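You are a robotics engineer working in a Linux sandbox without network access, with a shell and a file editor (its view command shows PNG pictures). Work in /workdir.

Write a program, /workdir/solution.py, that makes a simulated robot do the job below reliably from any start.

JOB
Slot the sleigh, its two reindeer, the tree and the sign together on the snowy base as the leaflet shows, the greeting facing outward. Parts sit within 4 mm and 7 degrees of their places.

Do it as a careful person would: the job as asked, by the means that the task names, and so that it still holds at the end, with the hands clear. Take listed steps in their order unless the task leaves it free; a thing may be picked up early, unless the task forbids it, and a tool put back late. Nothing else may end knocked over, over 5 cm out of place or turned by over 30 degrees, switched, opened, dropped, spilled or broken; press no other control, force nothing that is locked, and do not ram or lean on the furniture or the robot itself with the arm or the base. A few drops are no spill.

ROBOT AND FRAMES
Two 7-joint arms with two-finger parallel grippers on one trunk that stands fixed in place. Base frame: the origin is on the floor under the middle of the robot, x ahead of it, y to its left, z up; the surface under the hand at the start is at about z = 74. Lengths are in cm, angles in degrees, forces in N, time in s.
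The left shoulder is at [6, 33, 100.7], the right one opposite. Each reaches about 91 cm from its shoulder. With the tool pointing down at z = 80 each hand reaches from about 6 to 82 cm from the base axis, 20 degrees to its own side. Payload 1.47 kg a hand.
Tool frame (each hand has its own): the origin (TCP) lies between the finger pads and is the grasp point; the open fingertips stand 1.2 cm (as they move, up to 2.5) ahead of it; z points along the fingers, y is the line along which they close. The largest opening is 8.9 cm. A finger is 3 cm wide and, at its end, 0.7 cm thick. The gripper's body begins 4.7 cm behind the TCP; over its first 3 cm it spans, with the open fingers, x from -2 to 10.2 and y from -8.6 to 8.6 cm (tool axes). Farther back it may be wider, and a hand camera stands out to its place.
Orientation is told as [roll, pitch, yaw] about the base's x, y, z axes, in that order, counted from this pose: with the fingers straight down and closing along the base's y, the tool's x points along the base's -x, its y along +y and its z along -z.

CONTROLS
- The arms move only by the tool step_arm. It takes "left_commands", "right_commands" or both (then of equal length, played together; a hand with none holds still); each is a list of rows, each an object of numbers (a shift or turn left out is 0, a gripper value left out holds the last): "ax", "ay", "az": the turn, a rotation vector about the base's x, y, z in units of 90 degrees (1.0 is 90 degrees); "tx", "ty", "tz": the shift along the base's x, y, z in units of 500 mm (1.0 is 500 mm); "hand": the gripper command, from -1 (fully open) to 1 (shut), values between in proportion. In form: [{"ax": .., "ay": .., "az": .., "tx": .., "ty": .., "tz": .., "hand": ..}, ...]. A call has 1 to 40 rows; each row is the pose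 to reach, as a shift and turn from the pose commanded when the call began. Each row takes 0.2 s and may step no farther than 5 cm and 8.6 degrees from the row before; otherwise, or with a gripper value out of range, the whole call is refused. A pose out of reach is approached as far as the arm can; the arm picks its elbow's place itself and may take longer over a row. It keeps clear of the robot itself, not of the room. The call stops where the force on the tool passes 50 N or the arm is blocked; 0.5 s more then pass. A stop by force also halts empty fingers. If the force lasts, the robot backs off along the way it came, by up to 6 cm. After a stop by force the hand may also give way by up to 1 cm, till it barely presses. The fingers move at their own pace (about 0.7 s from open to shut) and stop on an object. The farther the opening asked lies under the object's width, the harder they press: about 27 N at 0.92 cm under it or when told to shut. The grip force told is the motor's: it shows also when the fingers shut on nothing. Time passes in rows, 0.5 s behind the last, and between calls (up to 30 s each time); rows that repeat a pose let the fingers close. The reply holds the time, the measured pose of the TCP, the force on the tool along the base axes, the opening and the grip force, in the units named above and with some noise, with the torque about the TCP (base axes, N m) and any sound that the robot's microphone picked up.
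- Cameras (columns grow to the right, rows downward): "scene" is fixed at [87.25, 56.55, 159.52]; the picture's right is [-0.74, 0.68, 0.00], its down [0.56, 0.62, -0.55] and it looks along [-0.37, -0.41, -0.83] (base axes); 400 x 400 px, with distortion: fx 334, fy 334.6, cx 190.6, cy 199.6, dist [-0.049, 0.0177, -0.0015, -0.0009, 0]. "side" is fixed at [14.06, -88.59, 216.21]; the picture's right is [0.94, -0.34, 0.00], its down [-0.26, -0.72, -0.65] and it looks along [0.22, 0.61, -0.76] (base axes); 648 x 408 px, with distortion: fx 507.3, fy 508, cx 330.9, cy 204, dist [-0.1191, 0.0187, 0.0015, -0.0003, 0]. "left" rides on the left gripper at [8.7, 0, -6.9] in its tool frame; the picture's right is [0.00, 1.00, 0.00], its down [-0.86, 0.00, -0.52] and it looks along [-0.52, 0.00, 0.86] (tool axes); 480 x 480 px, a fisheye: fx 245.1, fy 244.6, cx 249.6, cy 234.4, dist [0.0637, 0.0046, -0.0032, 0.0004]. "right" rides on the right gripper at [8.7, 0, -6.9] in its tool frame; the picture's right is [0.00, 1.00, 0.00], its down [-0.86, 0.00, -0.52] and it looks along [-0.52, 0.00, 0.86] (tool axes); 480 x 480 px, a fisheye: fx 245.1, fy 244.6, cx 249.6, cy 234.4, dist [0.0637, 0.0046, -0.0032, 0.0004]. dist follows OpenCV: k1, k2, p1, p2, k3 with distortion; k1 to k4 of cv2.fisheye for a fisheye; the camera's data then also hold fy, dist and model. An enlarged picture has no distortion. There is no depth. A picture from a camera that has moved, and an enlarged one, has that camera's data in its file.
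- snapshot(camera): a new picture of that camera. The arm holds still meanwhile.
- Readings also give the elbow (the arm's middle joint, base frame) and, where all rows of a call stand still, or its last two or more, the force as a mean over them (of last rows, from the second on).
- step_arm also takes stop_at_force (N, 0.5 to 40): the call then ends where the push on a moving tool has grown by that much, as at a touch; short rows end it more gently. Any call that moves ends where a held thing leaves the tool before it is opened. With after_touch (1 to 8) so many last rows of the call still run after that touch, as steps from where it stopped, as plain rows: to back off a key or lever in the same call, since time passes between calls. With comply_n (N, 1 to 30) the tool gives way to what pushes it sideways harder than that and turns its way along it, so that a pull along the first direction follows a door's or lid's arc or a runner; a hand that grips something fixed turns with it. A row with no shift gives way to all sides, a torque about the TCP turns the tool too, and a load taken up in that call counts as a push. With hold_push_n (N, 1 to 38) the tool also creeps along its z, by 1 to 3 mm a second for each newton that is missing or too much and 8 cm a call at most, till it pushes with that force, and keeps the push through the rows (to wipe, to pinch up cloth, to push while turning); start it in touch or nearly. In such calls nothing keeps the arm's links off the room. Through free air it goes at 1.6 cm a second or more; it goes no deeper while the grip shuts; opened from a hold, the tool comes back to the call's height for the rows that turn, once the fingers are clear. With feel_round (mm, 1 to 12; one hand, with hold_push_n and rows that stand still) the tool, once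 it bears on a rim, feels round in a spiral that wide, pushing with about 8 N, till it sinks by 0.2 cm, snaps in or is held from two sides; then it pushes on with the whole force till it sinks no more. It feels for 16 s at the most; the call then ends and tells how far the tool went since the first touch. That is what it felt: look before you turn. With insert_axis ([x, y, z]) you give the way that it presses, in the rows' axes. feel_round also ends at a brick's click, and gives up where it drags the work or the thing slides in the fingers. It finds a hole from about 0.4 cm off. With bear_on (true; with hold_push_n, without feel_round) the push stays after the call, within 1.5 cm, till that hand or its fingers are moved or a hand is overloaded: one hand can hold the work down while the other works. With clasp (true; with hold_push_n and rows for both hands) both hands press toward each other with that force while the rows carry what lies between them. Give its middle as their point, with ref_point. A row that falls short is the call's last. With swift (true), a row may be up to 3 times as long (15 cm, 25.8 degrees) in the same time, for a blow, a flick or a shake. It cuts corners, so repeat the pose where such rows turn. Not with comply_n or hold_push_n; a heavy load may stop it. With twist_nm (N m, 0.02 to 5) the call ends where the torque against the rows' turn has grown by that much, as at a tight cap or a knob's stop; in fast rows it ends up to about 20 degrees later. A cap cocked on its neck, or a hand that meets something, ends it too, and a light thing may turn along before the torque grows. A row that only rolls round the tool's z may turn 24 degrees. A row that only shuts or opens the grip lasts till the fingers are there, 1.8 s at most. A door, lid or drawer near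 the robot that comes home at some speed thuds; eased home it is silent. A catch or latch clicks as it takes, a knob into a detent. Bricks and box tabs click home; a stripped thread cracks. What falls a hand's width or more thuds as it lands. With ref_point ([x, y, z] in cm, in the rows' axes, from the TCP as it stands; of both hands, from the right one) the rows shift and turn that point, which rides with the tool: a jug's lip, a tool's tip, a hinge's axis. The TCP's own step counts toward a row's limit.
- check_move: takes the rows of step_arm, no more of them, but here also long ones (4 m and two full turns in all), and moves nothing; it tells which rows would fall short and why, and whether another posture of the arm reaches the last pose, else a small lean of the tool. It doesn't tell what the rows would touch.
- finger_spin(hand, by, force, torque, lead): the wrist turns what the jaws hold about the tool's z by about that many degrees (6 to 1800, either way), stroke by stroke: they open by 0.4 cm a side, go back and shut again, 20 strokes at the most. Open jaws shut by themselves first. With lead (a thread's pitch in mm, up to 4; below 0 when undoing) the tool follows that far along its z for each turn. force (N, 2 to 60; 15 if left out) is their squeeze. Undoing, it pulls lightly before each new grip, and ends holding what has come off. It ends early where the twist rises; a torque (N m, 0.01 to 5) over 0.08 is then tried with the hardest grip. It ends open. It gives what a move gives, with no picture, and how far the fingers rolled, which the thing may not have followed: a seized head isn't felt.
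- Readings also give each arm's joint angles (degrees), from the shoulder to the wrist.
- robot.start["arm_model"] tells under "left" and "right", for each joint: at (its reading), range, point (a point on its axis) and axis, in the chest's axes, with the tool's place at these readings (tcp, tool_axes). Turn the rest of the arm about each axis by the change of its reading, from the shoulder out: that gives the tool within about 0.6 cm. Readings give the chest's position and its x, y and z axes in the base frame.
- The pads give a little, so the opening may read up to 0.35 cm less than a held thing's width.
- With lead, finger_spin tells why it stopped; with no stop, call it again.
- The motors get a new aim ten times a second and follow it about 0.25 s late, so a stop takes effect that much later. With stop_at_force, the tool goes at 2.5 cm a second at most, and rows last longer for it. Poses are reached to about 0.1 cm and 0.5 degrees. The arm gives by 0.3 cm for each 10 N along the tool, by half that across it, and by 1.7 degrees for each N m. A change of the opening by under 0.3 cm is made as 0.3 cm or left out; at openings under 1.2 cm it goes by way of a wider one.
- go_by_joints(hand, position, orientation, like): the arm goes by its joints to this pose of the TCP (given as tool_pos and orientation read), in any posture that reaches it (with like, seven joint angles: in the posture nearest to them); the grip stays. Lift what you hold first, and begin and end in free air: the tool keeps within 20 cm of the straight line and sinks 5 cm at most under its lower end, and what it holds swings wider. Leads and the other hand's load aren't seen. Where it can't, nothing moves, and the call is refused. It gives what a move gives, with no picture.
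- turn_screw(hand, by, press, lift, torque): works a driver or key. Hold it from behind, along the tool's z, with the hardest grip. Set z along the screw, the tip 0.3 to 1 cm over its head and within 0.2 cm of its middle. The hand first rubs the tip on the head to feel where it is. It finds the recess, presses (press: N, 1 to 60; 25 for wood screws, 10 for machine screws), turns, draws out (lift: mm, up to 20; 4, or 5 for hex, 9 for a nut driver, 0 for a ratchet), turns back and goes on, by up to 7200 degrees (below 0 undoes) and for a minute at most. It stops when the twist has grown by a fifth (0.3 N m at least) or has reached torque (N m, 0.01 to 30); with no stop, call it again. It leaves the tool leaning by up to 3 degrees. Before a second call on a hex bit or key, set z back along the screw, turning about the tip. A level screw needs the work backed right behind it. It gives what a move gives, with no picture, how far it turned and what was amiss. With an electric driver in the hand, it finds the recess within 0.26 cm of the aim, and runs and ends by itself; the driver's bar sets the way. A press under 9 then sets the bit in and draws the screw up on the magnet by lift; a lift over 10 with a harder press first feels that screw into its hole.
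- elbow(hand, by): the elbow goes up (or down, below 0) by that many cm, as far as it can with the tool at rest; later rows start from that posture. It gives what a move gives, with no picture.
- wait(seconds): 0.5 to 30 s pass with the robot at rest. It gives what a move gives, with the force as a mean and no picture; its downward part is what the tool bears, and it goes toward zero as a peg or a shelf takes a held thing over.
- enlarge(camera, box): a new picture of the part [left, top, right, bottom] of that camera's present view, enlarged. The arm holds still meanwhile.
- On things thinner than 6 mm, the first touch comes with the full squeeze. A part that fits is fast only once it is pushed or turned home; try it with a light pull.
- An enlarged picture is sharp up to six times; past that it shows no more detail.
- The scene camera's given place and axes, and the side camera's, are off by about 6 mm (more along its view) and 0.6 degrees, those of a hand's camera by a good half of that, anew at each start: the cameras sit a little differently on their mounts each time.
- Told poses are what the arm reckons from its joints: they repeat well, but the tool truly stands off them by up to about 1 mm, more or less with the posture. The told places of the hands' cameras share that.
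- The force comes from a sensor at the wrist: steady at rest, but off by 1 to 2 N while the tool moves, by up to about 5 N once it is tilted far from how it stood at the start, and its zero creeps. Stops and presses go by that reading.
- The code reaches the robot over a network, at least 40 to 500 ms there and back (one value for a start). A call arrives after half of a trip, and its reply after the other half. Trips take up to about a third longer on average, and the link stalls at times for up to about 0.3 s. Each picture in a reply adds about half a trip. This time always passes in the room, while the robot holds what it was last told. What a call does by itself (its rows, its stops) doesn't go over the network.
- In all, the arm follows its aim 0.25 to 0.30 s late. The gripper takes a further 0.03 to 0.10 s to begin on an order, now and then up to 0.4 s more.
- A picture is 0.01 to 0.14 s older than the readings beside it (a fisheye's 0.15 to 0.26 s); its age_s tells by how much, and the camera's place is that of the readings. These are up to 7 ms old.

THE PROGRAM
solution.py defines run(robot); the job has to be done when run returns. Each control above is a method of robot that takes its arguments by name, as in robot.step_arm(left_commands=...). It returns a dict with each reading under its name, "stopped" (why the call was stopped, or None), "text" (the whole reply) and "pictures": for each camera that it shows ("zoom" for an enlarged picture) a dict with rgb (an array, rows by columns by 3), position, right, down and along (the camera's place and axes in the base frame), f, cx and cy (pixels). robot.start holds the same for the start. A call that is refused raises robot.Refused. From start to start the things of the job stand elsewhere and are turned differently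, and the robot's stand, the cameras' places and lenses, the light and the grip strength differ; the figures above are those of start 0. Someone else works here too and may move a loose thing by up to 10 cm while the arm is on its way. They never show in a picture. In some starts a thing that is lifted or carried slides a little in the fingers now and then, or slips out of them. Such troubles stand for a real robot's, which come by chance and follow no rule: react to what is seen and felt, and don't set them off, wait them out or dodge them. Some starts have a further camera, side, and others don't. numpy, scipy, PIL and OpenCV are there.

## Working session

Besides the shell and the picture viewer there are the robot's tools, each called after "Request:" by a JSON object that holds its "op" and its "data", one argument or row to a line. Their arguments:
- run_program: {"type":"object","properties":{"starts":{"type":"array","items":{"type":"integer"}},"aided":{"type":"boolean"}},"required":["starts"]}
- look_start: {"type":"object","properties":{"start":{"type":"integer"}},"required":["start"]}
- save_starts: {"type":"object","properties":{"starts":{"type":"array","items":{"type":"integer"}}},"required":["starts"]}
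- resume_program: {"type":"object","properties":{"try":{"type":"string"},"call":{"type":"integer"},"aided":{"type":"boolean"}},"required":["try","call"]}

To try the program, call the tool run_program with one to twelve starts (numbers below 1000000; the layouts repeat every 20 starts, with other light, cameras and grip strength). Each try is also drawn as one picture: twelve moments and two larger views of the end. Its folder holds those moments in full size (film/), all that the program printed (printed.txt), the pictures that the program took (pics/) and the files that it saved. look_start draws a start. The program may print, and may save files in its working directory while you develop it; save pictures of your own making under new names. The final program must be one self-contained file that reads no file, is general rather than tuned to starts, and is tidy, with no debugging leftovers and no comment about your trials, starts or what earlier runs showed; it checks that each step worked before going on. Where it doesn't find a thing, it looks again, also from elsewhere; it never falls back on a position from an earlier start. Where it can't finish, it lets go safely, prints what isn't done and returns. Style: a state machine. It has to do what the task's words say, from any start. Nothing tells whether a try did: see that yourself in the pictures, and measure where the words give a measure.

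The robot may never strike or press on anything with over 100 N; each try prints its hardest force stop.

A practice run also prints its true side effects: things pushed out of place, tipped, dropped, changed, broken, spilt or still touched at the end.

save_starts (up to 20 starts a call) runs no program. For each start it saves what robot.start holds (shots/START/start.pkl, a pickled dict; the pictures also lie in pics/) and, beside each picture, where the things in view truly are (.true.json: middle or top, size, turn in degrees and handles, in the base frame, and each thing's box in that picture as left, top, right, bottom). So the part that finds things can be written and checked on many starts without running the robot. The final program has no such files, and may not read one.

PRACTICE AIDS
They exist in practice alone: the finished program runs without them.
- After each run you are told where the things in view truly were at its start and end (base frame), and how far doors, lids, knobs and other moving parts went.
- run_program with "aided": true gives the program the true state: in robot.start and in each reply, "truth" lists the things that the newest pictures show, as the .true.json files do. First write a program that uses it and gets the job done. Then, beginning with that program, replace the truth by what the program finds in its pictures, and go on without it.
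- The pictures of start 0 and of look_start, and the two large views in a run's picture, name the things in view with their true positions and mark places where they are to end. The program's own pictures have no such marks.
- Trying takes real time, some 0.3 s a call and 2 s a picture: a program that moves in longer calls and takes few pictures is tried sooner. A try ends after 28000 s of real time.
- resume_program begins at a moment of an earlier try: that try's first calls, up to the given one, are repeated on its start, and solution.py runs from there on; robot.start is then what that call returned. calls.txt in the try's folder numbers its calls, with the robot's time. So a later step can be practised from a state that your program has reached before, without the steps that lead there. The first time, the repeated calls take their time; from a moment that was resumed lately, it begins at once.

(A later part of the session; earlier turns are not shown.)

```bash
cd /workdir; cat src/a_model.py
```

```text
"""Slots the laser-cut sleigh scene together on its snowy base.

Lengths are in cm, angles in degrees and forces in N. A pose is a 4 x 4 matrix.
"""
import copy
import functools
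import itertools

import cv2
import numpy as np
from scipy.optimize import least_squares
from scipy.spatial.transform import Rotation

# ------------------------------------------------------------------ poses


def pose(position=(0, 0, 0), turn=(0, 0, 0)):
    """The pose with this position and this rotation vector."""
    T = np.eye(4)
    T[:3, :3] = cv2.Rodrigues(np.radians(np.array(turn, float)))[0]
    T[:3, 3] = position
    return T


def flat(x, y, z=0, yaw=0):
    return pose((x, y, z), (0, 0, yaw))


def twist(six):
    return pose(six[:3], six[3:])


def inv(T):
    out = np.eye(4)
    out[:3, :3] = T[:3, :3].T
    out[:3, 3] = -T[:3, :3].T @ T[:3, 3]
    return out


def apply(T, points):
    return np.asarray(points, float) @ T[:3, :3].T + T[:3, 3]


def turn_of(T):
    return Rotation.from_matrix(T[:3, :3]).as_rotvec(degrees=True)


def yaw_of(T):
    return float(np.degrees(np.arctan2(T[1, 0], T[0, 0])))


def wrap(angle):
    return (angle + 180) % 360 - 180


def unit(v):
    return v / np.maximum(np.linalg.norm(v, axis=-1, keepdims=True), 1e-9)


def raised(T, dz):
    return flat(0, 0, dz) @ T


def at_height(T, z):
    return raised(T, z - T[2, 3])


DOWN = pose(turn=(0, 180, 0))
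UPRIGHT = pose(turn=(90, 0, 0))

# ------------------------------------------------------------------ shapes

COLOURS = {
    'table': (.68, .68, .68), 'snow': (.90, .89, .88), 'burnt': (.12, .11, .10),
    'brown': (.45, .27, .11), 'green': (.14, .32, .13), 'yellow': (.50, .38, .06),
    'tan': (.62, .50, .36), 'amber': (.50, .27, .09), 'rack': (.35, .36, .37),
    'rail': (.45, .48, .50), 'shade': (.13, .15, .16), 'pad': (.10, .10, .10),
    'unknown': (0, 0, 0),
}
SHADE = {name: k for k, name in enumerate(COLOURS)}
GRAIN = 0.02


def loop(text):
    return np.array([point.split(',') for point in text.split()], float)


def mirrored(text):
    """A symmetric outline from its right half, which starts and ends on the axis."""
    half = loop(text)
    return np.vstack([half, half[-2:0:-1] * [-1, 1]])


def oblong(x, y, length, width):
    return np.array([[-1, -1], [1, -1], [1, 1], [-1, 1]]) * [length / 2, width / 2] + [x, y]


class Solid:
    """An outline with holes, drawn out from lo to hi along the third axis of its frame."""

    def __init__(self, loops, lo, hi, face, side, frame=np.eye(4), spacing=0.15):
        self.loops, self.frame = loops, frame
        self.face, self.side = SHADE[face], SHADE[side]
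        self.lo, self.hi = np.r_[loops[0].min(0), lo], np.r_[loops[0].max(0), hi]
        self.mask = None
        if len(loops) > 1 or len(loops[0]) > 4:
            columns, rows = np.ceil((self.hi - self.lo)[:2] / GRAIN).astype(int) + 1
            self.mask = np.zeros((rows, columns), np.uint8)
            cv2.fillPoly(self.mask, [np.rint((c - self.lo[:2]) / GRAIN).astype(np.int32) for c in loops], 1)
        points, tangents = [], []
        for corners in loops:
            for a, b in zip(corners, np.roll(corners, -1, 0)):
                length = np.linalg.norm(b - a)
                count = max(1, round(length / (spacing if length < 10 else .4)))
                points += [a + (b - a) * (k + .5) / count for k in range(count)]
                tangents += [(b - a) / length] * count
        self.rim = apply(frame, np.vstack([np.c_[points, np.full(len(points), z)] for z in (lo, hi)]))
        self.tangents = np.tile(np.c_[tangents, np.zeros(len(points))] @ frame[:3, :3].T, (2, 1))

    def covers(self, xy):
        cell = np.rint((xy - self.lo[:2]) / GRAIN).astype(int)
        rows, columns = self.mask.shape
        within = (cell >= 0).all(-1) & (cell < [columns, rows]).all(-1)
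        return within & (self.mask[cell[..., 1].clip(0, rows - 1), cell[..., 0].clip(0, columns - 1)] > 0)


def block(xs, ys, zs, face, side=None):
    outline = oblong(np.mean(xs), np.mean(ys), abs(xs[1] - xs[0]), abs(ys[1] - ys[0]))
    return Solid([outline], min(zs), max(zs), face, side or face, spacing=0.4)


class Body:
    """A rigid thing. Its pose is kept relative to its parent, so it moves along with that."""

    def __init__(self, name, solids, traced=None):
        self.name, self.solids = name, solids
        self.parent, self.local = None, None
        traced = solids[:traced]
        self.rim = np.vstack([solid.rim for solid in traced])
        self.tangents = np.vstack([solid.tangents for solid in traced])

    @property
    def pose(self):
        return self.local if self.parent is None else self.parent.pose @ self.local

    def attach(self, parent, local=None):
        world = self.pose if local is None else None
        self.parent = parent
        self.local = local if local is not None else (world if parent is None else inv(parent.pose) @ world)


# ------------------------------------------------------------------ the kit

PLY = 0.3
TABLE_Z = 74.0
BASE_SIZE = (38.0, 14.0, 1.6)
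RACK_SIZE = (19.94, 25.94, 1.3)
RAIL_LENGTH, RAIL_HEIGHT, RAIL_GAP, RAIL_SPAN = 19.45, 0.8, 0.16, 0.76
SLOTS = ([oblong(x, y, 1.85, .325) for x in (-6.7, 1.3) for y in (-2.5, 2.5)]
         + [oblong(-15.2, 1.4, 1.85, .325), oblong(-2.2, -5.7, 4.45, .325)]
         + [oblong(x, y, .325, 3.05) for x, y in ((10.7, -3), (13.9, -3), (12.1, 3.2), (15.3, 3.2))])
RACK_ROWS = {'left': (-11, -6.6, -2.2, 2.2, 6.6, 11), 'right': (-2.2, 2.2, 6.6, 11)}

OUTLINES = {
    'wall': [
        loop('-8.24,9.6 -8.23,9.05 -7.96,8.61 -7.7,8.43 -7.03,8.25 -6.48,5.87 -5.97,4.55 -5.42,3.82 -4.45,3.14 '
             '-4.82,2.59 -5.24,2.13 -6.21,1.53 -6.72,1.51 -6.91,1.79 -7.15,1.89 -7.56,1.77 -7.75,1.4 -7.66,1.08 '
             '-7.35,.9 -4.9,.9 -4.9,.2 -4.75,0 -3.25,0 -3.1,.2 -3.1,.9 3.1,.9 3.1,.2 3.25,0 4.75,0 4.9,.2 4.9,.9 '
             '6.62,.9 7.99,1.12 8.66,1.41 9.25,1.94 9.57,2.86 9.47,3.53 9.13,3.98 8.59,4.21 8.13,4.21 7.7,3.95 '
             '7.36,3.25 7.55,2.87 7.98,2.86 8.17,3.1 8.33,3.63 8.67,3.54 8.9,3.24 8.94,2.88 8.76,2.38 8.48,2.07 '
             '7.9,1.75 7.22,1.59 6.36,1.56 5.62,2.22 5.03,3.05 5.6,3.45 6.13,3.94 6.65,4.96 7.02,6.15 7.12,6.79 '
             '6.96,7.22 6.56,7.55 6.14,7.6 5.36,7.34 5.23,6.98 5.23,5.52 4.91,5.52 4.91,6.91 4.78,7.18 4.33,6.93 '
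             '3.52,6.21 3.09,6.05 2.58,6 2.44,5.78 2.44,4.02 2.12,4.02 2.12,5.78 1.98,6 -1.42,6 -1.56,5.78 '
             '-1.56,4.02 -1.88,4.02 -1.88,5.78 -2.02,6 -2.5,6.06 -3.16,6.43 -3.89,7.78 -4.15,8.1 -4.44,8.27 '
             '-4.56,8.09 -4.56,6.31 -4.88,6.31 -4.88,8.06 -5,8.28 -5,8.49 -5.45,8.82 -6.17,9.92 -6.7,10.25 '
             '-7.32,10.29 -7.9,10.05'),
        loop('-2.98,2.98 -2.76,2.19 -3.82,1.52 -5.16,1.52 -4.45,2.24 -3.89,2.98'),
        loop('-.39,2.51 -.39,2.16 -.69,1.53 -2.89,1.53 -1.88,2.45 -1.35,2.8 -.75,2.8'),
        loop('.97,2.51 1.33,2.8 1.93,2.8 2.46,2.45 3.46,1.53 1.27,1.53 .97,2.16'),
        loop('3.57,2.98 4.44,2.98 5.02,2.2 5.56,1.53 4.34,1.53 3.34,2.19'),
        loop('-.24,3 .82,3 .54,2.44 .76,1.53 -.2,1.53 .04,2.44'),
        loop('-7.03,9.5 -6.35,9.01 -5.98,8.3 -5.74,7.14 -5.73,5.87 -6.07,7.55 -6.56,8.87'),
        loop('.3,5.32 .51,4.9 .98,4.84 .65,4.52 .72,4.03 .3,4.24 -.13,4.03 -.06,4.52 -.39,4.84 .08,4.9')],
    'bearer': [
        mirrored('0,0 2.2,0 2.34,.22 2.34,1 2.66,1 2.66,.22 2.8,0 3.3,0 3.3,1.9 .7,1.9 .7,2.13 .53,2.3 0,2.3')],
    'seat': [oblong(0, 0, 5.6, 4.6), oblong(-2, 0, .35, 1.45), oblong(2, 0, .35, 1.45)],
    'backrest': [
        mirrored('0,0 2.2,0 2.34,.22 2.34,1.8 2.66,1.8 2.66,.22 2.8,0 3.3,0 3.3,3.8 3,4.17 2.65,4.48 2.25,4.66 '
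                 '1.4,4.77 .92,4.93 .54,5.16 0,5.6'),
        mirrored('0,2.9 .45,2.63 .33,3.14 .73,3.49 .2,3.53 0,4.02')],
    'dashboard': [
        mirrored('0,0 2.2,0 2.34,.22 2.34,1.8 2.66,1.8 2.66,.22 2.8,0 3.3,0 3.3,3.1 2.5,3.5 1.6,3.8 .8,3.92 0,3.95'),
        mirrored('0,2.18 .3,2.3 .42,2.6 .3,2.9 0,3.02')],
    'leg': [
        mirrored('0,0 1.35,0 1.5,.22 1.5,.97 1.43,1.5 1.4,2.3 1.53,3.75 1.52,4.37 1.4,5 1.28,5.28 1.05,5.56 '
                 '.65,5.7 .32,5.7 .16,5.48 .16,4.7 0,4.7'),
        mirrored('0,1 .78,1 .58,2.7 0,3.35')],
    'body': [
        loop('4.6,4.26 4.4,4.44 3.49,4.79 3,5.19 2.68,5.19 2.56,5 2.56,4.42 2.24,4.42 2.24,5 2.1,5.2 1.8,5.2 '
             '1.64,4.96 1.48,4.48 1.48,4.18 1.59,3.89 1.16,3.02 .69,2.43 -3.12,2.43 -3.46,2.36 -4,2.79 -4.22,3.22 '
             '-4.44,3.27 -4.64,2.64 -4.44,2.14 -3.87,1.64 -3.85,.63 -3.67,.3 -3.43,.12 -2.87,.02 -2.74,.24 -2.74,1 '
             '-2.42,1 -2.42,.23 -2.26,0 .34,0 .5,.24 .5,1 .82,1 .82,.24 .98,0 1.55,0 1.91,.21 2.13,.55 2.18,.95 '
             '2.17,1.69 2.61,2.67 2.84,3.38 4.29,3.59 4.6,3.85')],
    'antlers': [
        mirrored('0,.8 .16,.8 .16,.23 .28,0 .83,0 .85,.87 1.6,1.03 1.71,1.2 1.57,1.43 .9,1.45 1.38,1.88 1.9,2.51 '
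                 '2.35,2.57 2.6,2.71 2.9,3.23 2.85,3.48 2.63,3.5 2.37,3.08 2.13,2.96 2.31,3.74 2.25,4.45 2.08,4.52 '
                 '1.93,4.4 1.8,3.52 1.36,2.76 1.21,3.38 .94,3.83 .77,4.01 .56,3.95 .52,3.76 .8,3.12 .9,2.33 '
                 '.14,1.74 0,1.74')],
    'short tree': [
        mirrored('0,0 .75,0 .9,.2 .9,1.8 3.3,1.8 1.8,4.1 2.68,4.1 1.3,6.5 1.97,6.5 .9,8.5 .3,8.5 .17,8.28 '
                 '.17,4.7 0,4.7')],
    'tall tree': [
        mirrored('0,3.8 .17,3.8 .17,.22 .3,0 .88,0 .88,.9 3.3,.9 1.8,3.2 2.68,3.2 1.3,5.6 1.97,5.6 .8,7.8 1.2,7.8 '
                 '.53,10 .28,10 .17,9.8 .17,9.3 0,9.3')],
    'star': [mirrored('0,1.42 .16,1.42 .16,.85 .29,.65 .3,.47 1.18,0 .97,1.34 1.9,2.28 .6,2.47 0,3.62')],
    'sign': [mirrored('0,0 2.05,0 2.2,.2 2.2,.9 4.1,.9 4.38,1.02 4.5,1.3 4.5,2.5 4.38,2.8 4.1,2.9 0,2.9')],
}
FINISH = {'antlers': ('tan', 'amber'), 'sign': ('tan', 'amber'), 'star': ('yellow', 'burnt'),
          'short tree': ('green', 'burnt'), 'tall tree': ('green', 'burnt')}
ONE_WAY = ('wall', 'body', 'sign')

# How far above its place a part first meets its mates, and how far the joint then slides.
JOINTS = {'wall': (.9, .9), 'bearer': (3, 1), 'seat': (1.2, .4), 'backrest': (3.9, 1.8), 'dashboard': (3.5, 1.8),
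          'leg': (.9, .9), 'body': (2, 1), 'antlers': (1.6, .8), 'short tree': (.9, .9), 'tall tree': (7.6, 3.8),
          'star': (2.1, .8), 'sign': (.9, .9)}

# In the leaflet's order: kind, rack, place in the rack, place on the base, and the steps that it builds on.
LEAFLET = [
    ('wall', 'left', flat(-.5, 6.6), flat(-2.7, 2.5, -.9), ()),
    ('wall', 'left', flat(-.5, 11), flat(-2.7, -2.5, -.9), ()),
    ('bearer', 'left', flat(-5, -11), flat(-4.42, 0, 2.12, 90), (0, 1)),
    ('bearer', 'left', flat(5, -11), flat(-.42, 0, 2.12, 90), (0, 1)),
    ('seat', 'right', flat(0, -9.3, .95), flat(-2.42, 0, 4.17), (2, 3)),
    ('backrest', 'left', flat(-5, -2.2), flat(-7.42, 0, 3.66, 90), (0, 1)),
    ('dashboard', 'left', flat(5, -2.2), flat(2.37, 0, 2.98, 90), (0, 1)),
    ('leg', 'right', flat(-7, -2.2), flat(10.7, -3, -.9, 90), ()),
    ('leg', 'right', flat(0, -2.2), flat(13.9, -3, -.9, 90), ()),
    ('leg', 'right', flat(7, -2.2), flat(12.1, 3.2, -.9, 90), ()),
    ('leg', 'right', flat(7, 2.2), flat(15.3, 3.2, -.9, 90), ()),
    ('body', 'right', flat(-3.65, 6.6), flat(13.26, -3, 2.8), (7, 8)),
    ('body', 'right', flat(3.85, 11), flat(14.66, 3.2, 2.8), (9, 10)),
    ('antlers', 'right', flat(-3, 2.2), flat(15.66, -3, 6.42, 90), (11,)),
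    ('antlers', 'right', flat(-6, 11), flat(17.06, 3.2, 6.42, 90), (12,)),
    ('short tree', 'left', flat(-5, 2.2), flat(-15.2, 1.4, -.9), ()),
    ('tall tree', 'left', flat(5, 2.2), flat(-15.2, 1.4, 0, 90), (15,)),
    ('star', 'left', flat(6.8, -6.6), flat(-15.2, 1.4, 7.88), (16,)),
    ('sign', 'left', flat(-4, -6.6), flat(-2.2, -5.7, -.9), ()),
]


class Part(Body):
    """A plywood part. Its x runs along it and its z upward; all but the seat stand on edge."""

    def __init__(self, kind, rack, home, goal, mates):
        face, side = FINISH.get(kind, ('brown', 'burnt'))
        frame = np.eye(4) if kind == 'seat' else UPRIGHT
        super().__init__(kind, [Solid(OUTLINES[kind], -PLY / 2, PLY / 2, face, side, frame)])
        self.rack, self.home, self.goal, self.mates = rack, home, goal, mates
        self.travel, self.depth = JOINTS[kind]
        self.attach(rack, home)
        self.middle = (self.rim.min(0) + self.rim.max(0)) / 2
        self.reach = np.array([0, 0, self.rim[:, 2].max() + 1])

    def corners(self):
        """The part as a body whose rim runs across its thickness, as it is seen edge on."""
        solid, twin = self.solids[0], copy.copy(self)
        points = [np.r_[corner, depth] for corner in solid.loops[0] for depth in (-.07, 0, .07)]
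        twin.rim, twin.tangents = apply(solid.frame, points), np.tile(solid.frame[:3, 2], (len(points), 1))
        return twin


def make_base():
    length, width, height = BASE_SIZE
    top = Solid([oblong(0, 0, length, width)] + SLOTS, -.9, 0, 'snow', 'burnt')
    base = Body('base', [top, block((-length / 2, length / 2), (-width / 2, width / 2), (-height, -.9), 'burnt')], 1)
    upper = base.rim[:, 2] == 0
    base.rim, base.tangents, base.size = base.rim[upper], base.tangents[upper], BASE_SIZE
    return base


def make_rack(side):
    length, width, height = RACK_SIZE
    solids = [block((-length / 2, length / 2), (-width / 2, width / 2), (-height, 0), 'rack', 'shade')]
    along = (-RAIL_LENGTH / 2, RAIL_LENGTH / 2)
    for row, sign in itertools.product(RACK_ROWS[side], (-1, 1)):
        solids.append(block(along, (row + sign * RAIL_GAP, row + sign * RAIL_SPAN), (0, RAIL_HEIGHT), 'rail', 'shade'))
    rack = Body(side + ' rack', solids)
    rack.size, rack.side, rack.drawn = RACK_SIZE, side, 0.
    return rack


# ------------------------------------------------------------------ the hand

CAMERA_MOUNT = np.array([[0, -.8559, -.5171, 8.68], [1, 0, 0, 0], [0, -.5171, .8559, -6.99], [0, 0, 0, 1]])
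PAD_WIDTH, PAD_THICKNESS, PAD_LENGTH = 3.1, 0.72, 3.9


def tip_lead(width):
    """How far the fingertips stand ahead of the TCP at this opening."""
    return np.sqrt(32.5 - (width / 2 - .75) ** 2) - 3.15


def hand_boxes(width):
    """The gripper as boxes (x range, y range, z range) in the tool frame; the pads come first."""
    tip, half = tip_lead(width), width / 2
    boxes = [((-PAD_WIDTH / 2, PAD_WIDTH / 2), (half, half + PAD_THICKNESS), (tip - PAD_LENGTH, tip)),
             ((-.85, .85), (half + .7, half + 1.35), (tip - PAD_LENGTH, tip - .8)),
             ((-1.35, 1.35), (min(half, 1) + .2, half + 1.8), (-4.7, tip - PAD_LENGTH)),
             ((-1, 1), (half + 1.8, half + 3.2), (-4.7, tip - 4.8)),
             ((-.7, .7), (half + 3.2, min(half + 5, 8.6)), (-8, tip - 5.8))]
    boxes = [(xs, (sign * ys[0], sign * ys[1]), zs) for xs, ys, zs in boxes for sign in (-1, 1)]
    return boxes + [((-2.2, 2.9), (-5.2, 5.2), (-8, -4.7)), ((-5, 3.6), (-5.2, 5.2), (-22, -8)),
                    ((7.4, 11), (-1.4, 1.4), (-10.2, -6.6))]


@functools.lru_cache(maxsize=None)
def hand_extents(width):
    """The middles and the half sizes of the gripper's boxes."""
    boxes = np.array(hand_boxes(width))
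    return boxes.mean(2), np.ptp(boxes, axis=2) / 2


@functools.lru_cache(maxsize=None)
def hand_solids(width):
    return [block(*box, 'pad' if k < 2 else 'unknown') for k, box in enumerate(hand_boxes(width)[:-1])]
```

```bash
cd /workdir; cat src/b_vision.py
```

```text
# ------------------------------------------------------------------ pictures

FEATURES = np.array([[1 / 3, 1 / 3, 1 / 3], [1.6, -1.6, 0], [0, 1.6, -1.6]], np.float32)
PALETTE = np.array(list(COLOURS.values())) @ FEATURES.T


class Lens:
    """Maps between rays in a camera's frame and pixels, for a pinhole or a fisheye."""

    def __init__(self, picture):
        self.focal = np.array([picture['f'], picture.get('fy', picture['f'])])
        self.centre = np.array([picture['cx'], picture['cy']])
        self.angles = None
        if picture.get('model') == 'fisheye':
            self.angles = np.linspace(0, 1.6, 400)
            self.radii = self.angles * np.polyval(list(picture['dist'])[::-1] + [1], self.angles ** 2)

    def pixels(self, q):
        if self.angles is None:
            return self.centre + self.focal * q[..., :2] / np.maximum(q[..., 2:], .1)
        angle = np.arctan2(np.hypot(q[..., 0], q[..., 1]), q[..., 2])
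        return self.centre + self.focal * unit(q[..., :2]) * np.interp(angle, self.angles, self.radii)[..., None]

    def rays(self, pixels):
        plane = (pixels - self.centre) / self.focal
        if self.angles is None:
            return unit(np.c_[plane, np.ones(len(plane))])
        angle = np.interp(np.linalg.norm(plane, axis=1), self.radii, self.angles)
        return np.c_[unit(plane) * np.sin(angle)[:, None], np.cos(angle)]


class View:
    """A picture of a hand's camera, as white-balanced brightness and two colour differences."""

    def __init__(self, picture, arm, tool, hands):
        self.arm, self.hands, self.lens = arm, hands, Lens(picture)
        left, _, right = np.linalg.svd(np.c_[picture['right'], picture['down'], picture['along']])
        self.told = np.eye(4)
        self.told[:3, :3] = left @ right
        self.told[:3, 3] = tool[:3, 3] + left @ right @ CAMERA_MOUNT[:3, :3].T @ CAMERA_MOUNT[:3, 3]
        rgb = cv2.GaussianBlur(picture['rgb'].astype(np.float32) / 255, (0, 0), .8)
        some = rgb[::4, ::4].reshape(-1, 3)
        grey = some[(np.ptp(some, axis=1) < .25 * some.max(1)) & (some.min(1) > .15) & (some.max(1) < .97)]
        if len(grey) > 300:
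            tint = np.median(grey / grey.mean(1, keepdims=True), 0)
            rgb = rgb / tint
        gain = .7 / np.clip(np.percentile(some.mean(1), 85), .4, 1)
        self.image = (gain * rgb) @ FEATURES.T

    @property
    def camera(self):
        return self.told @ self.arm.mount_error

    def pixels(self, points):
        return self.lens.pixels(apply(inv(self.camera), points))

    def contains(self, pixels, margin=5):
        size = np.array(self.image.shape[1::-1])
        inside = ((pixels > margin) & (pixels < size - 1 - margin)).all(-1)
        if self.lens.angles is not None:
            inside &= np.linalg.norm(pixels - size / 2, axis=-1) < .56 * size[0]
        return inside

    def sample(self, pixels):
        grid = pixels.astype(np.float32)
        return cv2.remap(self.image, grid[..., 0], grid[..., 1], cv2.INTER_LINEAR, borderMode=cv2.BORDER_REPLICATE)

    def cast(self, pixels, bodies):
        """What each pixel ought to show: its distance, its shade and the index of its body."""
        camera = self.camera
        rays = camera[:3, :3] @ self.lens.rays(pixels).T
        depth = np.full(len(pixels), 1e3)
        shade, owner = np.zeros(len(pixels), int), np.full(len(pixels), -1)
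        for k, body in enumerate(bodies):
            for solid in body.solids:
                M = inv(body.pose @ solid.frame)
                origin, ways = apply(M, camera[:3, 3]), M[:3, :3] @ rays + 1e-12
                a, b = (solid.lo - origin)[:, None] / ways, (solid.hi - origin)[:, None] / ways
                near = np.minimum(a, b)
                enter, leave = near.max(0), np.maximum(a, b).min(0)
                hit = np.flatnonzero((enter < leave) & (enter > 0) & (enter < depth))
                where, on_face = enter[hit], near[2, hit] == enter[hit]
                if solid.mask is not None and len(hit):
                    steps = np.linspace(where + 1e-4, leave[hit] - 1e-4, 16).T
                    inside = solid.covers(origin[:2] + steps[..., None] * ways.T[hit, None, :2])
                    first = inside.argmax(1)
                    where = steps[np.arange(len(hit)), first]
                    keep = inside.any(1) & (where < depth[hit])
                    hit, where, on_face = hit[keep], where[keep], (on_face & (first == 0))[keep]
                depth[hit], owner[hit] = where, k
                shade[hit] = np.where(on_face, solid.face, solid.side)
        return depth, shade, owner


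class Edges:
    """The rim points of some bodies that a view ought to show, and the colour step at each."""

    def __init__(self, view, targets, scene):
        self.view, self.targets = view, targets
        shapes = [body.solids for body in targets]
        bodies = list(targets) + [body for body in scene + view.hands if not any(body.solids is s for s in shapes)]
        self.owner = np.concatenate([np.full(len(body.rim), k) for k, body in enumerate(targets)])
        self.local = np.vstack([body.rim for body in targets])
        points = self.points()
        tangents = np.vstack([body.tangents @ body.pose[:3, :3].T for body in targets])
        self.pixels = view.pixels(points)
        along = view.pixels(points + .01 * tangents) - self.pixels
        self.normals = unit(along)[:, ::-1] * [1, -1]
        distance = np.linalg.norm(points - view.camera[:3, 3], axis=1)
        end_on = np.linalg.norm(along, axis=1) * distance < .002 * view.lens.focal[0]
        ahead = view.contains(self.pixels) & ~end_on & (apply(inv(view.camera), points)[:, 2] > 1)
        ahead = np.flatnonzero(ahead)[::1 + ahead.sum() // 2500]
        self.keep(ahead)
        distance = distance[ahead]
        probes = self.pixels + np.array([-2.5, -.8, .8, 2.5])[:, None, None] * self.normals
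        depth, shade, owner = (a.reshape(4, -1) for a in view.cast(probes.reshape(-1, 2), bodies))
        gap = depth[1:3] - distance
        own = ((owner[1:3] == self.owner) & (abs(gap) < .8)).any(0) & (gap.max(0) > -.12) & (gap.min(0) > -.8)
        colour = PALETTE[shade]
        sharp, wide = colour[2] - colour[1], (colour[2] + colour[3] - colour[0] - colour[1]) / 2
        self.steps = unit(wide)
        self.keep(own & (shade != SHADE['unknown']).all(0) & (np.linalg.norm(wide, axis=1) > .15)
                  & ((unit(sharp) * self.steps).sum(1) > .6))

    def __len__(self):
        return len(self.owner)

    def keep(self, chosen):
        for name in ('owner', 'local', 'pixels', 'normals', 'steps'):
            if hasattr(self, name):
                setattr(self, name, getattr(self, name)[chosen])

    def points(self):
        poses = np.array([body.pose for body in self.targets])[self.owner]
        return np.einsum('nij,nj->ni', poses[:, :3, :3], self.local) + poses[:, :3, 3]

    def shifts(self):
        """How far, in pixels, each point now lies across its edge from where it was traced."""
        return ((self.view.pixels(self.points()) - self.pixels) * self.normals).sum(1)

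    def responses(self, reach):
        """How well the picture shows each point's colour step, from -reach to reach pixels across."""
        across = np.arange(-reach - 1, reach + 2)[None, :, None]
        line = self.view.sample(self.pixels[:, None] + across * self.normals[:, None])
        step = line[:, 2:] - line[:, :-2]
        along = np.einsum('nsk,nk->ns', step, self.steps)
        aside = np.sqrt(np.maximum((step ** 2).sum(2) - along ** 2, 0))
        return along - .25 * aside

    def measure(self, reach):
        """The offset of each point's edge in the picture, and whether there is one."""
        response = self.responses(reach + 1)
        before, mid, after = response[:, :-2], response[:, 1:-1], response[:, 2:]
        offsets = np.arange(-reach, reach + 1)
        merit = np.where((mid >= before) & (mid > after), mid, 0) / (1 + (offsets / reach) ** 2)
        rows, best = np.arange(len(self)), merit.argmax(1)
        a, b, c = before[rows, best], mid[rows, best], after[rows, best]
        found = merit[rows, best] > .018
        return offsets[best] + np.where(found, (a - c) / np.minimum(2 * (a - 2 * b + c), -1e-6), 0), found


class Match:
    """How a fit came out: its parameters, their uncertainty, and the share of edges that agree.

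    support tells for each parameter that share among the edges which depend on it.
    """

    def __init__(self, x, spread, traces, place):
        self.x, self.spread = x, spread
        self.good, self.owners, self.support = np.zeros(0, bool), [], np.zeros(len(x))
        if traces:
            offsets, found = measure_all(traces, 3)
            self.good = found & (abs(offsets) < 1.5)
            self.owners = [edges.targets[k] for edges in traces for k in edges.owner]
            weights = shift_slopes(traces, place, x) ** 2
            self.support = self.good @ weights / (weights.sum(0) + 1e-9)

    def hits(self, body):
        return self.good if body is None else self.good[[owner is body for owner in self.owners]]

    def count(self, body=None):
        return len(self.hits(body))

    def share(self, body=None):
        return self.hits(body).sum() / max(self.count(body), 1)


def measure_all(traces, reach):
    return [np.concatenate(column) for column in zip(*(edges.measure(reach) for edges in traces))]


def trace(views, targets, scene):
    return [edges for edges in (Edges(view, targets, scene) for view in views) if len(edges)]


def shift_slopes(traces, place, x):
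    """Pixels by which each traced point moves across its edge, per unit of each parameter."""
    slopes = []
    for nudge in np.eye(len(x)):
        place(x + .01 * nudge)
        slopes.append(np.concatenate([edges.shifts() for edges in traces]) * 100)
    place(x)
    return np.array(slopes).T


def vote(traces, place, x, spans):
    """The parameters, within these spans of x, at which the most edges agree with the pictures."""
    free = np.flatnonzero(spans)
    slopes, spans = shift_slopes(traces, place, x).T[free], np.array(spans, float)[free]
    extent = np.percentile(abs(slopes), 90, axis=1) * spans
    pitch = max(2., (np.prod(2 * extent + 2) / 6000) ** (1 / len(free)))
    reach = int(min(extent.sum() + 2, 120))
    response = np.vstack([edges.responses(reach) for edges in traces]).clip(0)
    response = cv2.dilate(response / (response + .05), np.ones((1, 2 * int(pitch / 2) + 1)))
    weights = (slopes ** 2 / ((slopes ** 2).sum(1, keepdims=True) + 1e-9)).sum(0)
    some = np.searchsorted(np.cumsum(weights), (np.arange(600) + .5) / 600 * weights.sum())
    axes = [np.linspace(-span, span, 2 * int(np.ceil(size / pitch)) + 1) for span, size in zip(spans, extent)]
    grid = np.array(list(itertools.product(*axes)))
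    columns = np.rint(grid @ slopes[:, some] + reach).astype(int).clip(0, 2 * reach)
    score = response[some, columns].mean(1) - .02 * ((grid / spans) ** 2).mean(1)
    best = x.copy()
    best[free] += grid[score.argmax()]
    return best, int(pitch) + 3


def fit(views, targets, scene, place, priors, spans=None, reach=4):
    """Moves the model by place(x) until the targets' edges lie on those of the views.

    priors are the parameters' expected sizes; spans, where given, are searched through first.
    """
    x, priors = np.zeros(len(priors)), np.array(priors, float)
    spread = priors
    place(x)
    traces = trace(views, targets, scene)
    if traces and spans is not None:
        x, reach = vote(traces, place, x, spans)
        place(x)
        traces = trace(views, targets, scene)
    for window in (reach, 3, 2):
        if not traces:
            break
        offsets, found = measure_all(traces, window)
        slopes, offsets = shift_slopes(traces, place, x)[found], offsets[found]
        step, errors, noise = 0, np.zeros(len(offsets)), .25 * window
        for _ in range(8):
            weights = .25 / (noise ** 2 + errors ** 2)
            normal = slopes.T * weights @ slopes + np.diag(priors ** -2)
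            step = np.linalg.solve(normal, slopes.T @ (weights * offsets) - x / priors ** 2)
            errors = slopes @ step - offsets
        x, spread = x + step, np.sqrt(np.diag(np.linalg.inv(normal)))
        place(x)
        traces = trace(views, targets, scene)
    return Match(x, spread, traces, place)


def slider(body, axes, about=(0, 0, 0)):
    """A place function for fit: shifts (0 to 2) and turns (3 to 5) the body in its own frame."""
    start, pivot = body.local.copy(), pose(about)

    def place(x):
        six = np.zeros(6)
        six[list(axes)] = x
        body.local = start @ pivot @ twist(six) @ inv(pivot)
    return place


class TableMap:
    """The views put together as a map of one height, to search through for flat shapes."""

    CELL = 0.25

    def __init__(self, views, z, xs=(20, 90), ys=(-70, 75)):
        self.corner, self.z = np.array([xs[0], ys[0]]), z
        x, y = np.meshgrid(np.arange(*xs, self.CELL), np.arange(*ys, self.CELL))
        self.points = points = np.dstack([x, y, np.full(x.shape, z)])
        self.layers = []
        for view in views:
            pixels = view.pixels(points)
            coarse = pixels[::3, ::3]
            hidden = view.cast(coarse.reshape(-1, 2), view.hands)[2].reshape(coarse.shape[:2]) >= 0
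            hidden = cv2.resize(hidden.astype(np.uint8), x.shape[::-1], interpolation=cv2.INTER_NEAREST)
            seen = cv2.erode((view.contains(pixels) & (hidden == 0)).astype(np.uint8), np.ones((9, 9)))
            weight = seen / np.linalg.norm(points - view.camera[:3, 3], axis=2) ** 6
            self.layers.append((view.sample(pixels), weight.astype(np.float32)))

    def blend(self, cue):
        total = sum(weight for _, weight in self.layers) + 1e-30
        return sum(cue(image) * (weight / total) for image, weight in self.layers).astype(np.float32)

    def search(self, cues, stamps, yaws, count, near=None):
        """The best poses for a stamp; stamps(yaw) gives for each cue its points and their weights."""
        maps = [self.blend(cue) for cue in cues]
        scores = []
        for yaw in yaws:
            score = 0
            for layer, (points, weights) in zip(maps, stamps(yaw)):
                cells = np.rint(points[:, :2] / self.CELL).astype(int)
                half = abs(cells).max()
                kernel = np.zeros((2 * half + 1,) * 2, np.float32)
                np.add.at(kernel, (cells[:, 1] + half, cells[:, 0] + half), weights)
                score = score + cv2.filter2D(layer, -1, kernel, borderType=cv2.BORDER_CONSTANT)
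            scores.append(score)
        scores, found = np.array(scores), []
        if near is not None:
            scores[:, np.linalg.norm(self.points[..., :2] - near[:2, 3], axis=2) > 14] = -1e9
        for _ in range(count):
            k, row, column = np.unravel_index(scores.argmax(), scores.shape)
            found.append(flat(*(self.corner + self.CELL * np.array([column, row])), self.z, yaws[k]))
            scores[abs(wrap(yaws - yaws[k])) < 20, max(row - 12, 0):row + 13, max(column - 12, 0):column + 13] = -1e9
        return found


def slope_cue(axis):
    def cue(image):
        light = cv2.GaussianBlur(np.log(image[..., 0].clip(0) + .05), (0, 0), 1.3)
        slopes = np.gradient(light)[::-1]
        return slopes[axis] / (np.hypot(*slopes) + .02)
    return cue


def slot_cue(image):
    closed = cv2.morphologyEx(image[..., 0], cv2.MORPH_CLOSE, np.ones((5, 5)))
    dark = np.clip((closed - image[..., 0]) / (closed + .05) * 4 - .15, 0, 1)
    return cv2.GaussianBlur(cv2.dilate(dark, np.ones((3, 3))), (0, 0), 1)


def slab_candidates(table, body, count, near=None):
    """Likely poses of the base (light, with slots) or of a rack (dark), anywhere or near a pose."""
    length, width, _ = body.size
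    outline = Solid([oblong(0, 0, length, width)], 0, 1, 'rack', 'rack', spacing=.3)
    outward = outline.tangents[:, [1, 0, 2]] * [1, -1, 0]
    is_base = body.name == 'base'
    polarity = (-1 if is_base else 1) / len(outward)
    slots = np.vstack([np.linspace(s[0], s[2], 4) for s in SLOTS])
    plain = np.array(list(itertools.product(np.arange(-17.5, 18), np.arange(-5.5, 6))))
    marks = np.c_[np.vstack([slots, plain]), np.zeros(len(slots) + len(plain))]
    weights = np.r_[np.full(len(slots), 1 / len(slots)), np.full(len(plain), -1.5 / len(plain))]

    def stamps(yaw):
        T = flat(0, 0, 0, yaw)
        rim, normals = apply(T, outline.rim), apply(T, outward) * polarity
        return [(rim, normals[:, 0]), (rim, normals[:, 1]), (apply(T, marks), weights)]

    cues = [slope_cue(0), slope_cue(1)] + [slot_cue] * is_base
    if near is not None:
        return table.search(cues, stamps, yaw_of(near) + np.arange(-45, 46, 3.), count, near)
    found = table.search(cues, stamps, np.arange(-180, 180 if is_base else 0, 3.), count)
    return found if is_base else [T @ flat(0, 0, 0, yaw) for T in found for yaw in (0, 180)]


def table_edge(table):
    """The x of the table's near edge, where the floor's dark gives way to its light, or None."""
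    light, seen = table.blend(lambda image: image[..., 0]), table.blend(lambda image: image[..., 0] * 0 + 1) > .5
    rises = np.where(seen[:, 4:] & seen[:, :-4], light[:, 4:] - light[:, :-4], 0)
    counts = (rises > .2).sum(0)
    return table.corner[0] + (counts.argmax() + 3) * table.CELL if counts.max() > 60 else None
```

```bash
cd /workdir; cat src/c_arm.py src/d_plan.py
```

```text
# ------------------------------------------------------------------ the arms

FULL_OPENING, PLATE_OPENING, RAIL_OPENING = 8.88, 1.3, 2.6
SHOULDER = np.array([6, 33, 0])
WRIST_BACK, WRIST_OFFSET, ARM_LENGTH = 24.7, 7.6, 64.8


class Trouble(Exception):
    """A step did not work."""


class Dropped(Trouble):
    """The part has left the fingers."""


def tool_at(position, yaw, tilt=(0, 0)):
    """The tool pointing down at this yaw, then tilted about the x and y of the base frame."""
    return pose(position, (*tilt, 0)) @ flat(0, 0, 0, yaw) @ DOWN


def yaw_and_tilt(T):
    axis = np.cross([0, 0, -1], T[:3, 2])
    tilt = unit(axis) * np.degrees(np.arctan2(np.linalg.norm(axis), -T[2, 2]))
    return yaw_of(pose(turn=-tilt) @ T @ DOWN), tilt[:2]


def difference(T, start):
    """The shift and the turn, along the base axes, that lead from start to T."""
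    return T[:3, 3] - start[:3, 3], turn_of(T @ inv(start))


class Arm:
    """One arm with its gripper and camera. A held part has the arm as its parent."""

    def __init__(self, rig, side):
        self.rig, self.side = rig, side
        self.sign = 1 if side == 'left' else -1
        self.shoulder = SHOULDER * [1, self.sign, 1] + rig.robot.start['chest position']
        self.lens = Lens(rig.robot.start['pictures'][side])
        self.mount_error = np.eye(4)
        self.held = None
        self.read(rig.robot.start)
        self.aim = self.pose

    def read(self, reply):
        readings = {key[len(self.side) + 1:]: value for key, value in reply.items() if key.startswith(self.side)}
        if 'tool_pos' not in readings:
            return
        self.width, self.roll = readings['width'], readings['joint angles'][6]
        self.force = np.array(readings['wrist_force'])
        turn = Rotation.from_euler('xyz', readings['orientation'], degrees=True).as_rotvec(degrees=True)
        self.body = Body('hand', hand_solids(round(float(np.clip(self.width, 0, FULL_OPENING)), 1)), 2)
        self.body.local = pose(readings['tool_pos'], turn) @ DOWN

    @property
    def pose(self):
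        return self.body.pose

    # -- what it can reach

    def slack(self, T):
        """By how much the arm is longer than this pose needs."""
        wrist = T[:3, 3] - WRIST_BACK * T[:3, 2] - self.shoulder
        along = wrist @ T[:3, 2]
        return ARM_LENGTH - np.hypot(along, np.linalg.norm(wrist - along * T[:3, 2]) - WRIST_OFFSET)

    def leaned(self, T):
        """The pose with the wrist leaned toward the shoulder as far as it takes to reach it."""
        axis = unit(np.cross(T[:3, 3] - self.shoulder, [0, 0, 1]))
        out = T.copy()
        for angle in np.arange(.5, 45, .5):
            if self.slack(out) >= 1:
                break
            out[:3, :3] = pose(turn=axis * angle)[:3, :3] @ T[:3, :3]
        return out

    def bearing(self, T):
        away = T[:3, 3] - self.shoulder
        return np.degrees(np.arctan2(away[1], away[0]))

    def roll_at(self, T):
        """About where the last joint stands at this pose; its range ends short of half a turn."""
        return wrap(180 + self.sign * (yaw_and_tilt(T)[0] - self.bearing(T)))

    def strain(self, T):
        """A cost for taking the last joint near its ends."""
        return max(abs(self.roll_at(T)) - 125, 0) ** 2 / 200

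    # -- moving

    def step(self, rows, **options):
        """Plays the rows. Returns why they stopped early, or None."""
        before = self.width
        stopped = self.rig.call('step_arm', **{self.side + '_commands': rows}, **options)['stopped']
        if stopped or 'hold_push_n' in options:
            self.aim = self.pose
        if self.held is not None and self.width < before / 2:
            raise Dropped('the ' + self.held.name + ' slipped out')
        return stopped

    def follow(self, poses, opening=None, **options):
        """Goes through the poses, one to a row. Returns why it stopped early, or None.

        Rows count from the commanded pose, which is kept as aim; readings only nudge that.
        """
        while poses:
            rows = []
            for T in poses[:40]:
                shift, turn = difference(T, self.aim)
                if np.linalg.norm(turn) > 160:
                    break
                rows.append(dict(zip(('tx', 'ty', 'tz', 'ax', 'ay', 'az'), map(float, np.r_[shift / 50, turn / 90]))))
            if opening is not None:
                rows[0]['hand'] = 1 - 2 * opening / FULL_OPENING
            stopped = self.step(rows, **options)
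            if stopped:
                return stopped
            last, poses = poses[len(rows) - 1], poses[len(rows):]
            shift, turn = difference(self.pose, last)
            gain = .12 if np.linalg.norm(shift) < .4 and np.linalg.norm(turn) < 2 else 1
            self.aim = pose(last[:3, 3] + gain * shift, gain * turn) @ pose(-last[:3, 3]) @ last
        return None

    def line(self, start, end, roll=None, pace=4.0):
        """Rows along the straight line, turning the way round that keeps the last joint in range."""
        (yaw, tilt), (end_yaw, end_tilt) = yaw_and_tilt(start), yaw_and_tilt(end)
        spin = wrap(end_yaw - yaw)
        if roll is not None:
            rolled = roll + self.sign * (spin - self.bearing(end) + self.bearing(start))
            spin += 360 * self.sign * round((self.roll_at(end) - rolled) / 360)
        shift = end[:3, 3] - start[:3, 3]
        count = int(max(np.linalg.norm(shift) * 8 / pace, abs(spin), np.linalg.norm(end_tilt - tilt), 1))
        fine = [self.leaned(tool_at(start[:3, 3] + a * shift, yaw + a * spin, tilt + a * (end_tilt - tilt)))
                for a in np.arange(1, count + 1) / count]
        sizes = [max(np.linalg.norm(d) / pace, np.linalg.norm(w) / 7) for d, w in map(difference, fine, [start] + fine)]
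        done = np.cumsum(sizes)
        rows = int(np.ceil(done[-1] * 1.15 + 1))
        marks = done[-1] * (np.arange(1, rows) - .5) / max(rows - 1, 1)
        return [fine[k] for k in np.searchsorted(done, marks)] + [fine[-1]]

    def travel(self, T, opening=None):
        """Goes up to a height that clears everything, across, and down to T."""
        start, clear = self.pose, self.rig.clear_height(self, T)
        up, over = at_height(start, max(start[2, 3], clear)), at_height(T, max(T[2, 3], clear))
        if up[2, 3] > start[2, 3] + .3:
            poses = self.line(start, up, pace=3)
            if opening is not None:
                self.must(self.follow(poses))
                poses = []
        else:
            poses, up = [], start
        poses += self.line(up, over, self.roll)
        if over[2, 3] > T[2, 3] + .3:
            poses += self.line(over, T, pace=3)
        self.must(self.follow(poses + poses[-1:], opening))
        shift, turn = difference(poses[-1], self.pose)
        if np.linalg.norm(shift) > 1.5 or np.linalg.norm(turn) > 4:
            raise Trouble('the ' + self.side + ' arm did not get there')

    @staticmethod
    def must(stopped):
        if stopped:
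            raise Trouble(stopped)

    def move(self, T, pace=3.0, **options):
        """A short straight move. Returns why it stopped early, or None."""
        return self.follow(self.line(self.pose, T, pace=pace), **options)

    def grip(self, opening):
        self.step([{'hand': float(1 - 2 * opening / FULL_OPENING)}])

    # -- looking

    def view(self, picture):
        return View(picture, self, self.pose, [arm.body for arm in self.rig.arms.values()])

    def snapshot(self):
        return self.view(self.rig.call('snapshot', camera=self.side)['pictures'][self.side])

    def look(self, point, size=290):
        """An enlarged picture of so many of the fisheye's pixels round this point."""
        pixel = self.lens.pixels(apply(inv(self.pose @ CAMERA_MOUNT @ self.mount_error), point))
        middle = np.clip(pixel, size / 2, 480 - size / 2)
        box = [int(value) for value in np.r_[middle - size / 2, middle + size / 2]]
        return self.view(self.rig.call('enlarge', camera=self.side, box=box)['pictures']['zoom'])


class Rig:
    """The robot, its two arms, and the things that it knows of."""

    def __init__(self, robot):
        self.robot = robot
        self.arms = {side: Arm(self, side) for side in ('left', 'right')}
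        self.base = make_base()
        self.racks = {side: make_rack(side) for side in self.arms}
        self.edge = 30.0
        self.parts = []
        for kind, side, home, goal, mates in LEAFLET:
            self.parts.append(Part(kind, self.racks[side], home, goal, [self.parts[k] for k in mates]))

    def call(self, control, **arguments):
        try:
            reply = getattr(self.robot, control)(**arguments)
        except self.robot.Refused as refusal:
            raise Trouble(str(refusal)) from refusal
        for arm in self.arms.values():
            arm.read(reply)
        return reply

    def other(self, arm):
        return self.arms['right' if arm.side == 'left' else 'left']

    def group(self, slab):
        """The base or a rack with the parts that stand on it."""
        return [slab] + [part for part in self.parts if part.parent is slab]

    @property
    def scene(self):
        """All bodies whose places are known."""
        return [body for body in (self.base, *self.racks.values(), *self.parts)
                if body.local is not None and (not isinstance(body.parent, Body) or body.parent.local is not None)]

    def obstacles(self, *but):
        return np.vstack([apply(body.pose, body.rim) for body in self.scene if body not in but] + [[0, 0, TABLE_Z]])

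    def clear_height(self, arm, T):
        """The height of the TCP at which the hand and its load pass over everything on the way to T."""
        lowest = np.array([[x, y, 2.6] for x in (-1.6, 1.6) for y in (-.9, .9)])
        if arm.held is not None:
            lowest = np.vstack([lowest, apply(arm.held.local, arm.held.rim)])
        hang = max(-(lowest @ P[2, :3]).min() for P in (arm.pose, T))
        return max(self.obstacles(arm.held)[:, 2].max(), TABLE_Z + 11) + hang + 2


# ------------------------------------------------------------------ planning


def clearance(T, width, points, skip=0):
    """The least distance from the gripper, at pose T, to these points; the pads may come nearest."""
    middles, halves = hand_extents(width)
    points = apply(inv(T), points)
    points = points[(abs(points - [3, 0, -10]) < [9, 9.5, 13.5]).all(1)]
    if not len(points):
        return 10.
    gaps = (abs(points[:, None] - middles) - halves).max(2).min(0)
    gaps[2:] -= .1
    return gaps[skip:].min()


def comes_down(T, width, points, margin):
    return all(clearance(raised(T, dz), width, points) >= margin for dz in (0, .8, 2, 4))


def goals(part):
    """The poses on the base that are right for this part."""
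    return [part.goal] if part.name in ONE_WAY else [part.goal, part.goal @ flat(0, 0, 0, 180)]


@functools.lru_cache(maxsize=None)
def grasps(kind):
    """The opening for a kind of part, and its grasps from the best down, as (merit, tool in its frame)."""
    if kind == 'seat':
        return 6.8, [(1, flat(0, 0, tip_lead(5.6) - .5, yaw) @ DOWN) for yaw in (90, -90)]
    solid = Solid(OUTLINES[kind], 0, PLY, 'brown', 'burnt')
    pad = np.array(list(itertools.product(np.linspace(-1.4, 1.4, 15), [0], np.linspace(.1, 3.7, 19))))
    heights = np.arange(max(1, solid.hi[1] - (7.2 if kind == 'wall' else 3.8)), solid.hi[1], .1)
    found = []
    for x, z, tilt in itertools.product(np.arange(-2.4, 2.5, .3), heights, (0, -15, 15, -28, 28)):
        tip = pose((x, 0, z), (0, tilt, 0))
        touching = apply(tip, pad)[:, [0, 2]]
        touching = touching[solid.covers(touching)]
        if len(touching) < 20:
            continue
        middle = touching.mean(0)
        radius = np.linalg.norm(touching - middle, axis=1).mean()
        merit = radius * min(len(touching) / 80, 1) ** .5 - .1 * abs(middle[0]) - .05 * abs(x) - .015 * abs(tilt)
        found += [(merit, tip @ flat(0, 0, tip_lead(PLY), yaw) @ DOWN) for yaw in (0, 180)]
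    return PLATE_OPENING, sorted(found, key=lambda grasp: -grasp[0])


def near(points, T, radius):
    return points[np.linalg.norm(points[:, :2] - T[:2, 3], axis=1) < radius]


def plan_grasp(rig, arm, part):
    """The opening, the tool's pose in the part's frame, and the goal that goes with it."""
    opening, ranked = grasps(part.name)
    around, own = rig.obstacles(part), apply(part.pose, part.rim)
    at_pick, at_place = near(around, part.pose, 18), near(around, rig.base.pose @ part.goal, 18)
    best = (-np.inf,)
    for merit, grasp in ranked:
        if merit < best[0]:
            break
        pick = part.pose @ grasp
        for goal in goals(part):
            place = rig.base.pose @ goal @ grasp
            slack = min(arm.slack(raised(pick, 1)), arm.slack(raised(place, part.travel + 1)))
            rolls = abs(arm.roll_at(pick) - arm.roll_at(place))
            worth = merit - arm.strain(pick) - arm.strain(place) - rolls / 2000 - .3 * max(1.5 - slack, 0)
            if (worth > best[0] and comes_down(place, opening, at_place, .19) and comes_down(pick, opening, at_pick, .19)
                    and clearance(pick, opening, own, skip=10) > .3):
                best = (worth, opening, grasp, goal)
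    if len(best) == 1:
        raise Trouble('no room to grip the ' + part.name)
    return best[1:]


def overreach(rig, slab_pose, places):
    """By how much the farthest of these places on a slab, each given with its part, is out of easy reach."""
    slacks = [rig.arms[part.rack.side].slack(tool_at(apply(slab_pose @ place, part.reach), 0)) for part, place in places]
    return max(2 - min(slacks), 0)


def between(start, end, count):
    """Flat poses from start to end, evenly spaced."""
    shift, turn = difference(end, start)
    return [pose(start[:3, 3] + a * shift, (0, 0, yaw_of(start) + a * turn[2])) for a in np.linspace(0, 1, count)]


def room(rig, slab, T):
    """The gaps from the base or a rack, at pose T, to the other two and to the table's near edge."""
    corners = oblong(0, 0, *slab.size[:2])
    rim = np.vstack([np.linspace(a, b, 40) for a, b in zip(corners, np.roll(corners, 1, 0))])
    rim = apply(T, np.c_[rim, np.zeros(len(rim))])
    others = [other for other in (rig.base, *rig.racks.values()) if other is not slab]
    gaps = [(abs(apply(inv(other.pose), rim)[:, :2]) - np.array(other.size[:2]) / 2).max(1).min() for other in others]
    return np.r_[gaps, rim[:, 0].min() - rig.edge]


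def way_is_free(rig, slab, target):
    least = np.minimum(room(rig, slab, slab.pose) - .1, 2)
    return all((room(rig, slab, T) >= least).all() for T in between(slab.pose, target, 9)[::-1])


def base_target(rig, places):
    """The nearest pose to which the base can slide so that these places are within easy reach."""
    start, options = rig.base.pose, []
    for x, y, yaw in itertools.product(np.arange(-18, 3, 1.5), np.arange(-12, 13, 1.5), range(-28, 29, 7)):
        T = flat(x, y) @ start @ flat(0, 0, 0, yaw)
        options.append((8 * overreach(rig, flat(.8, 0) @ T, places) + np.hypot(x, y) + .35 * abs(yaw), T))
    return next(T for _, T in sorted(options, key=lambda option: option[0]) if way_is_free(rig, rig.base, T))


def handles(rig, slab):
    """Grasps to slide a rack by its rails or the base by a part, as (opening, tool in the slab's frame, part)."""
    if slab is not rig.base:
        return [(RAIL_OPENING, flat(x, y, tip_lead(2 * RAIL_SPAN) + .15, yaw) @ DOWN, None)
                for x, y, yaw in itertools.product(np.arange(-6, 6.1, .5), RACK_ROWS[slab.side], (0, 180))]
    return [(PLATE_OPENING, part.local @ grasp, part) for part in rig.group(slab)[1:] if part.name != 'seat'
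            for merit, grasp in grasps(part.name)[1][:600] if merit > .3]


def plan_slide(rig, slab, target):
    """The arm and the handle, low and near the middle, by which to slide the base or a rack to the target."""
    options = []
    for handle, arm in itertools.product(handles(rig, slab), rig.arms.values()):
        ends = [T @ handle[1] for T in (slab.pose, target)]
        lever = (handle[1][:3, 3] @ slab.pose[:3, :3].T) * [.3, 1, 1.5]
        cost = np.linalg.norm(lever) + sum(5 * arm.strain(T) + 5 * max(2 - arm.slack(T), 0) - arm.slack(T) / 20 for T in ends)
        if abs(arm.roll_at(ends[0]) - arm.roll_at(ends[1])) < 150 and arm.slack(ends[0]) > 0:
            options.append((cost, arm, handle))
    for _, arm, (opening, grasp, part) in sorted(options, key=lambda option: option[0]):
        T, gripped = slab.pose @ grasp, part or slab
        if (comes_down(T, opening, near(rig.obstacles(gripped), T, 14), .25)
                and clearance(T, opening, apply(gripped.pose, gripped.rim), skip=10) > .3):
            return arm, opening, grasp
    raise Trouble('no room to take hold of the ' + slab.name)
```

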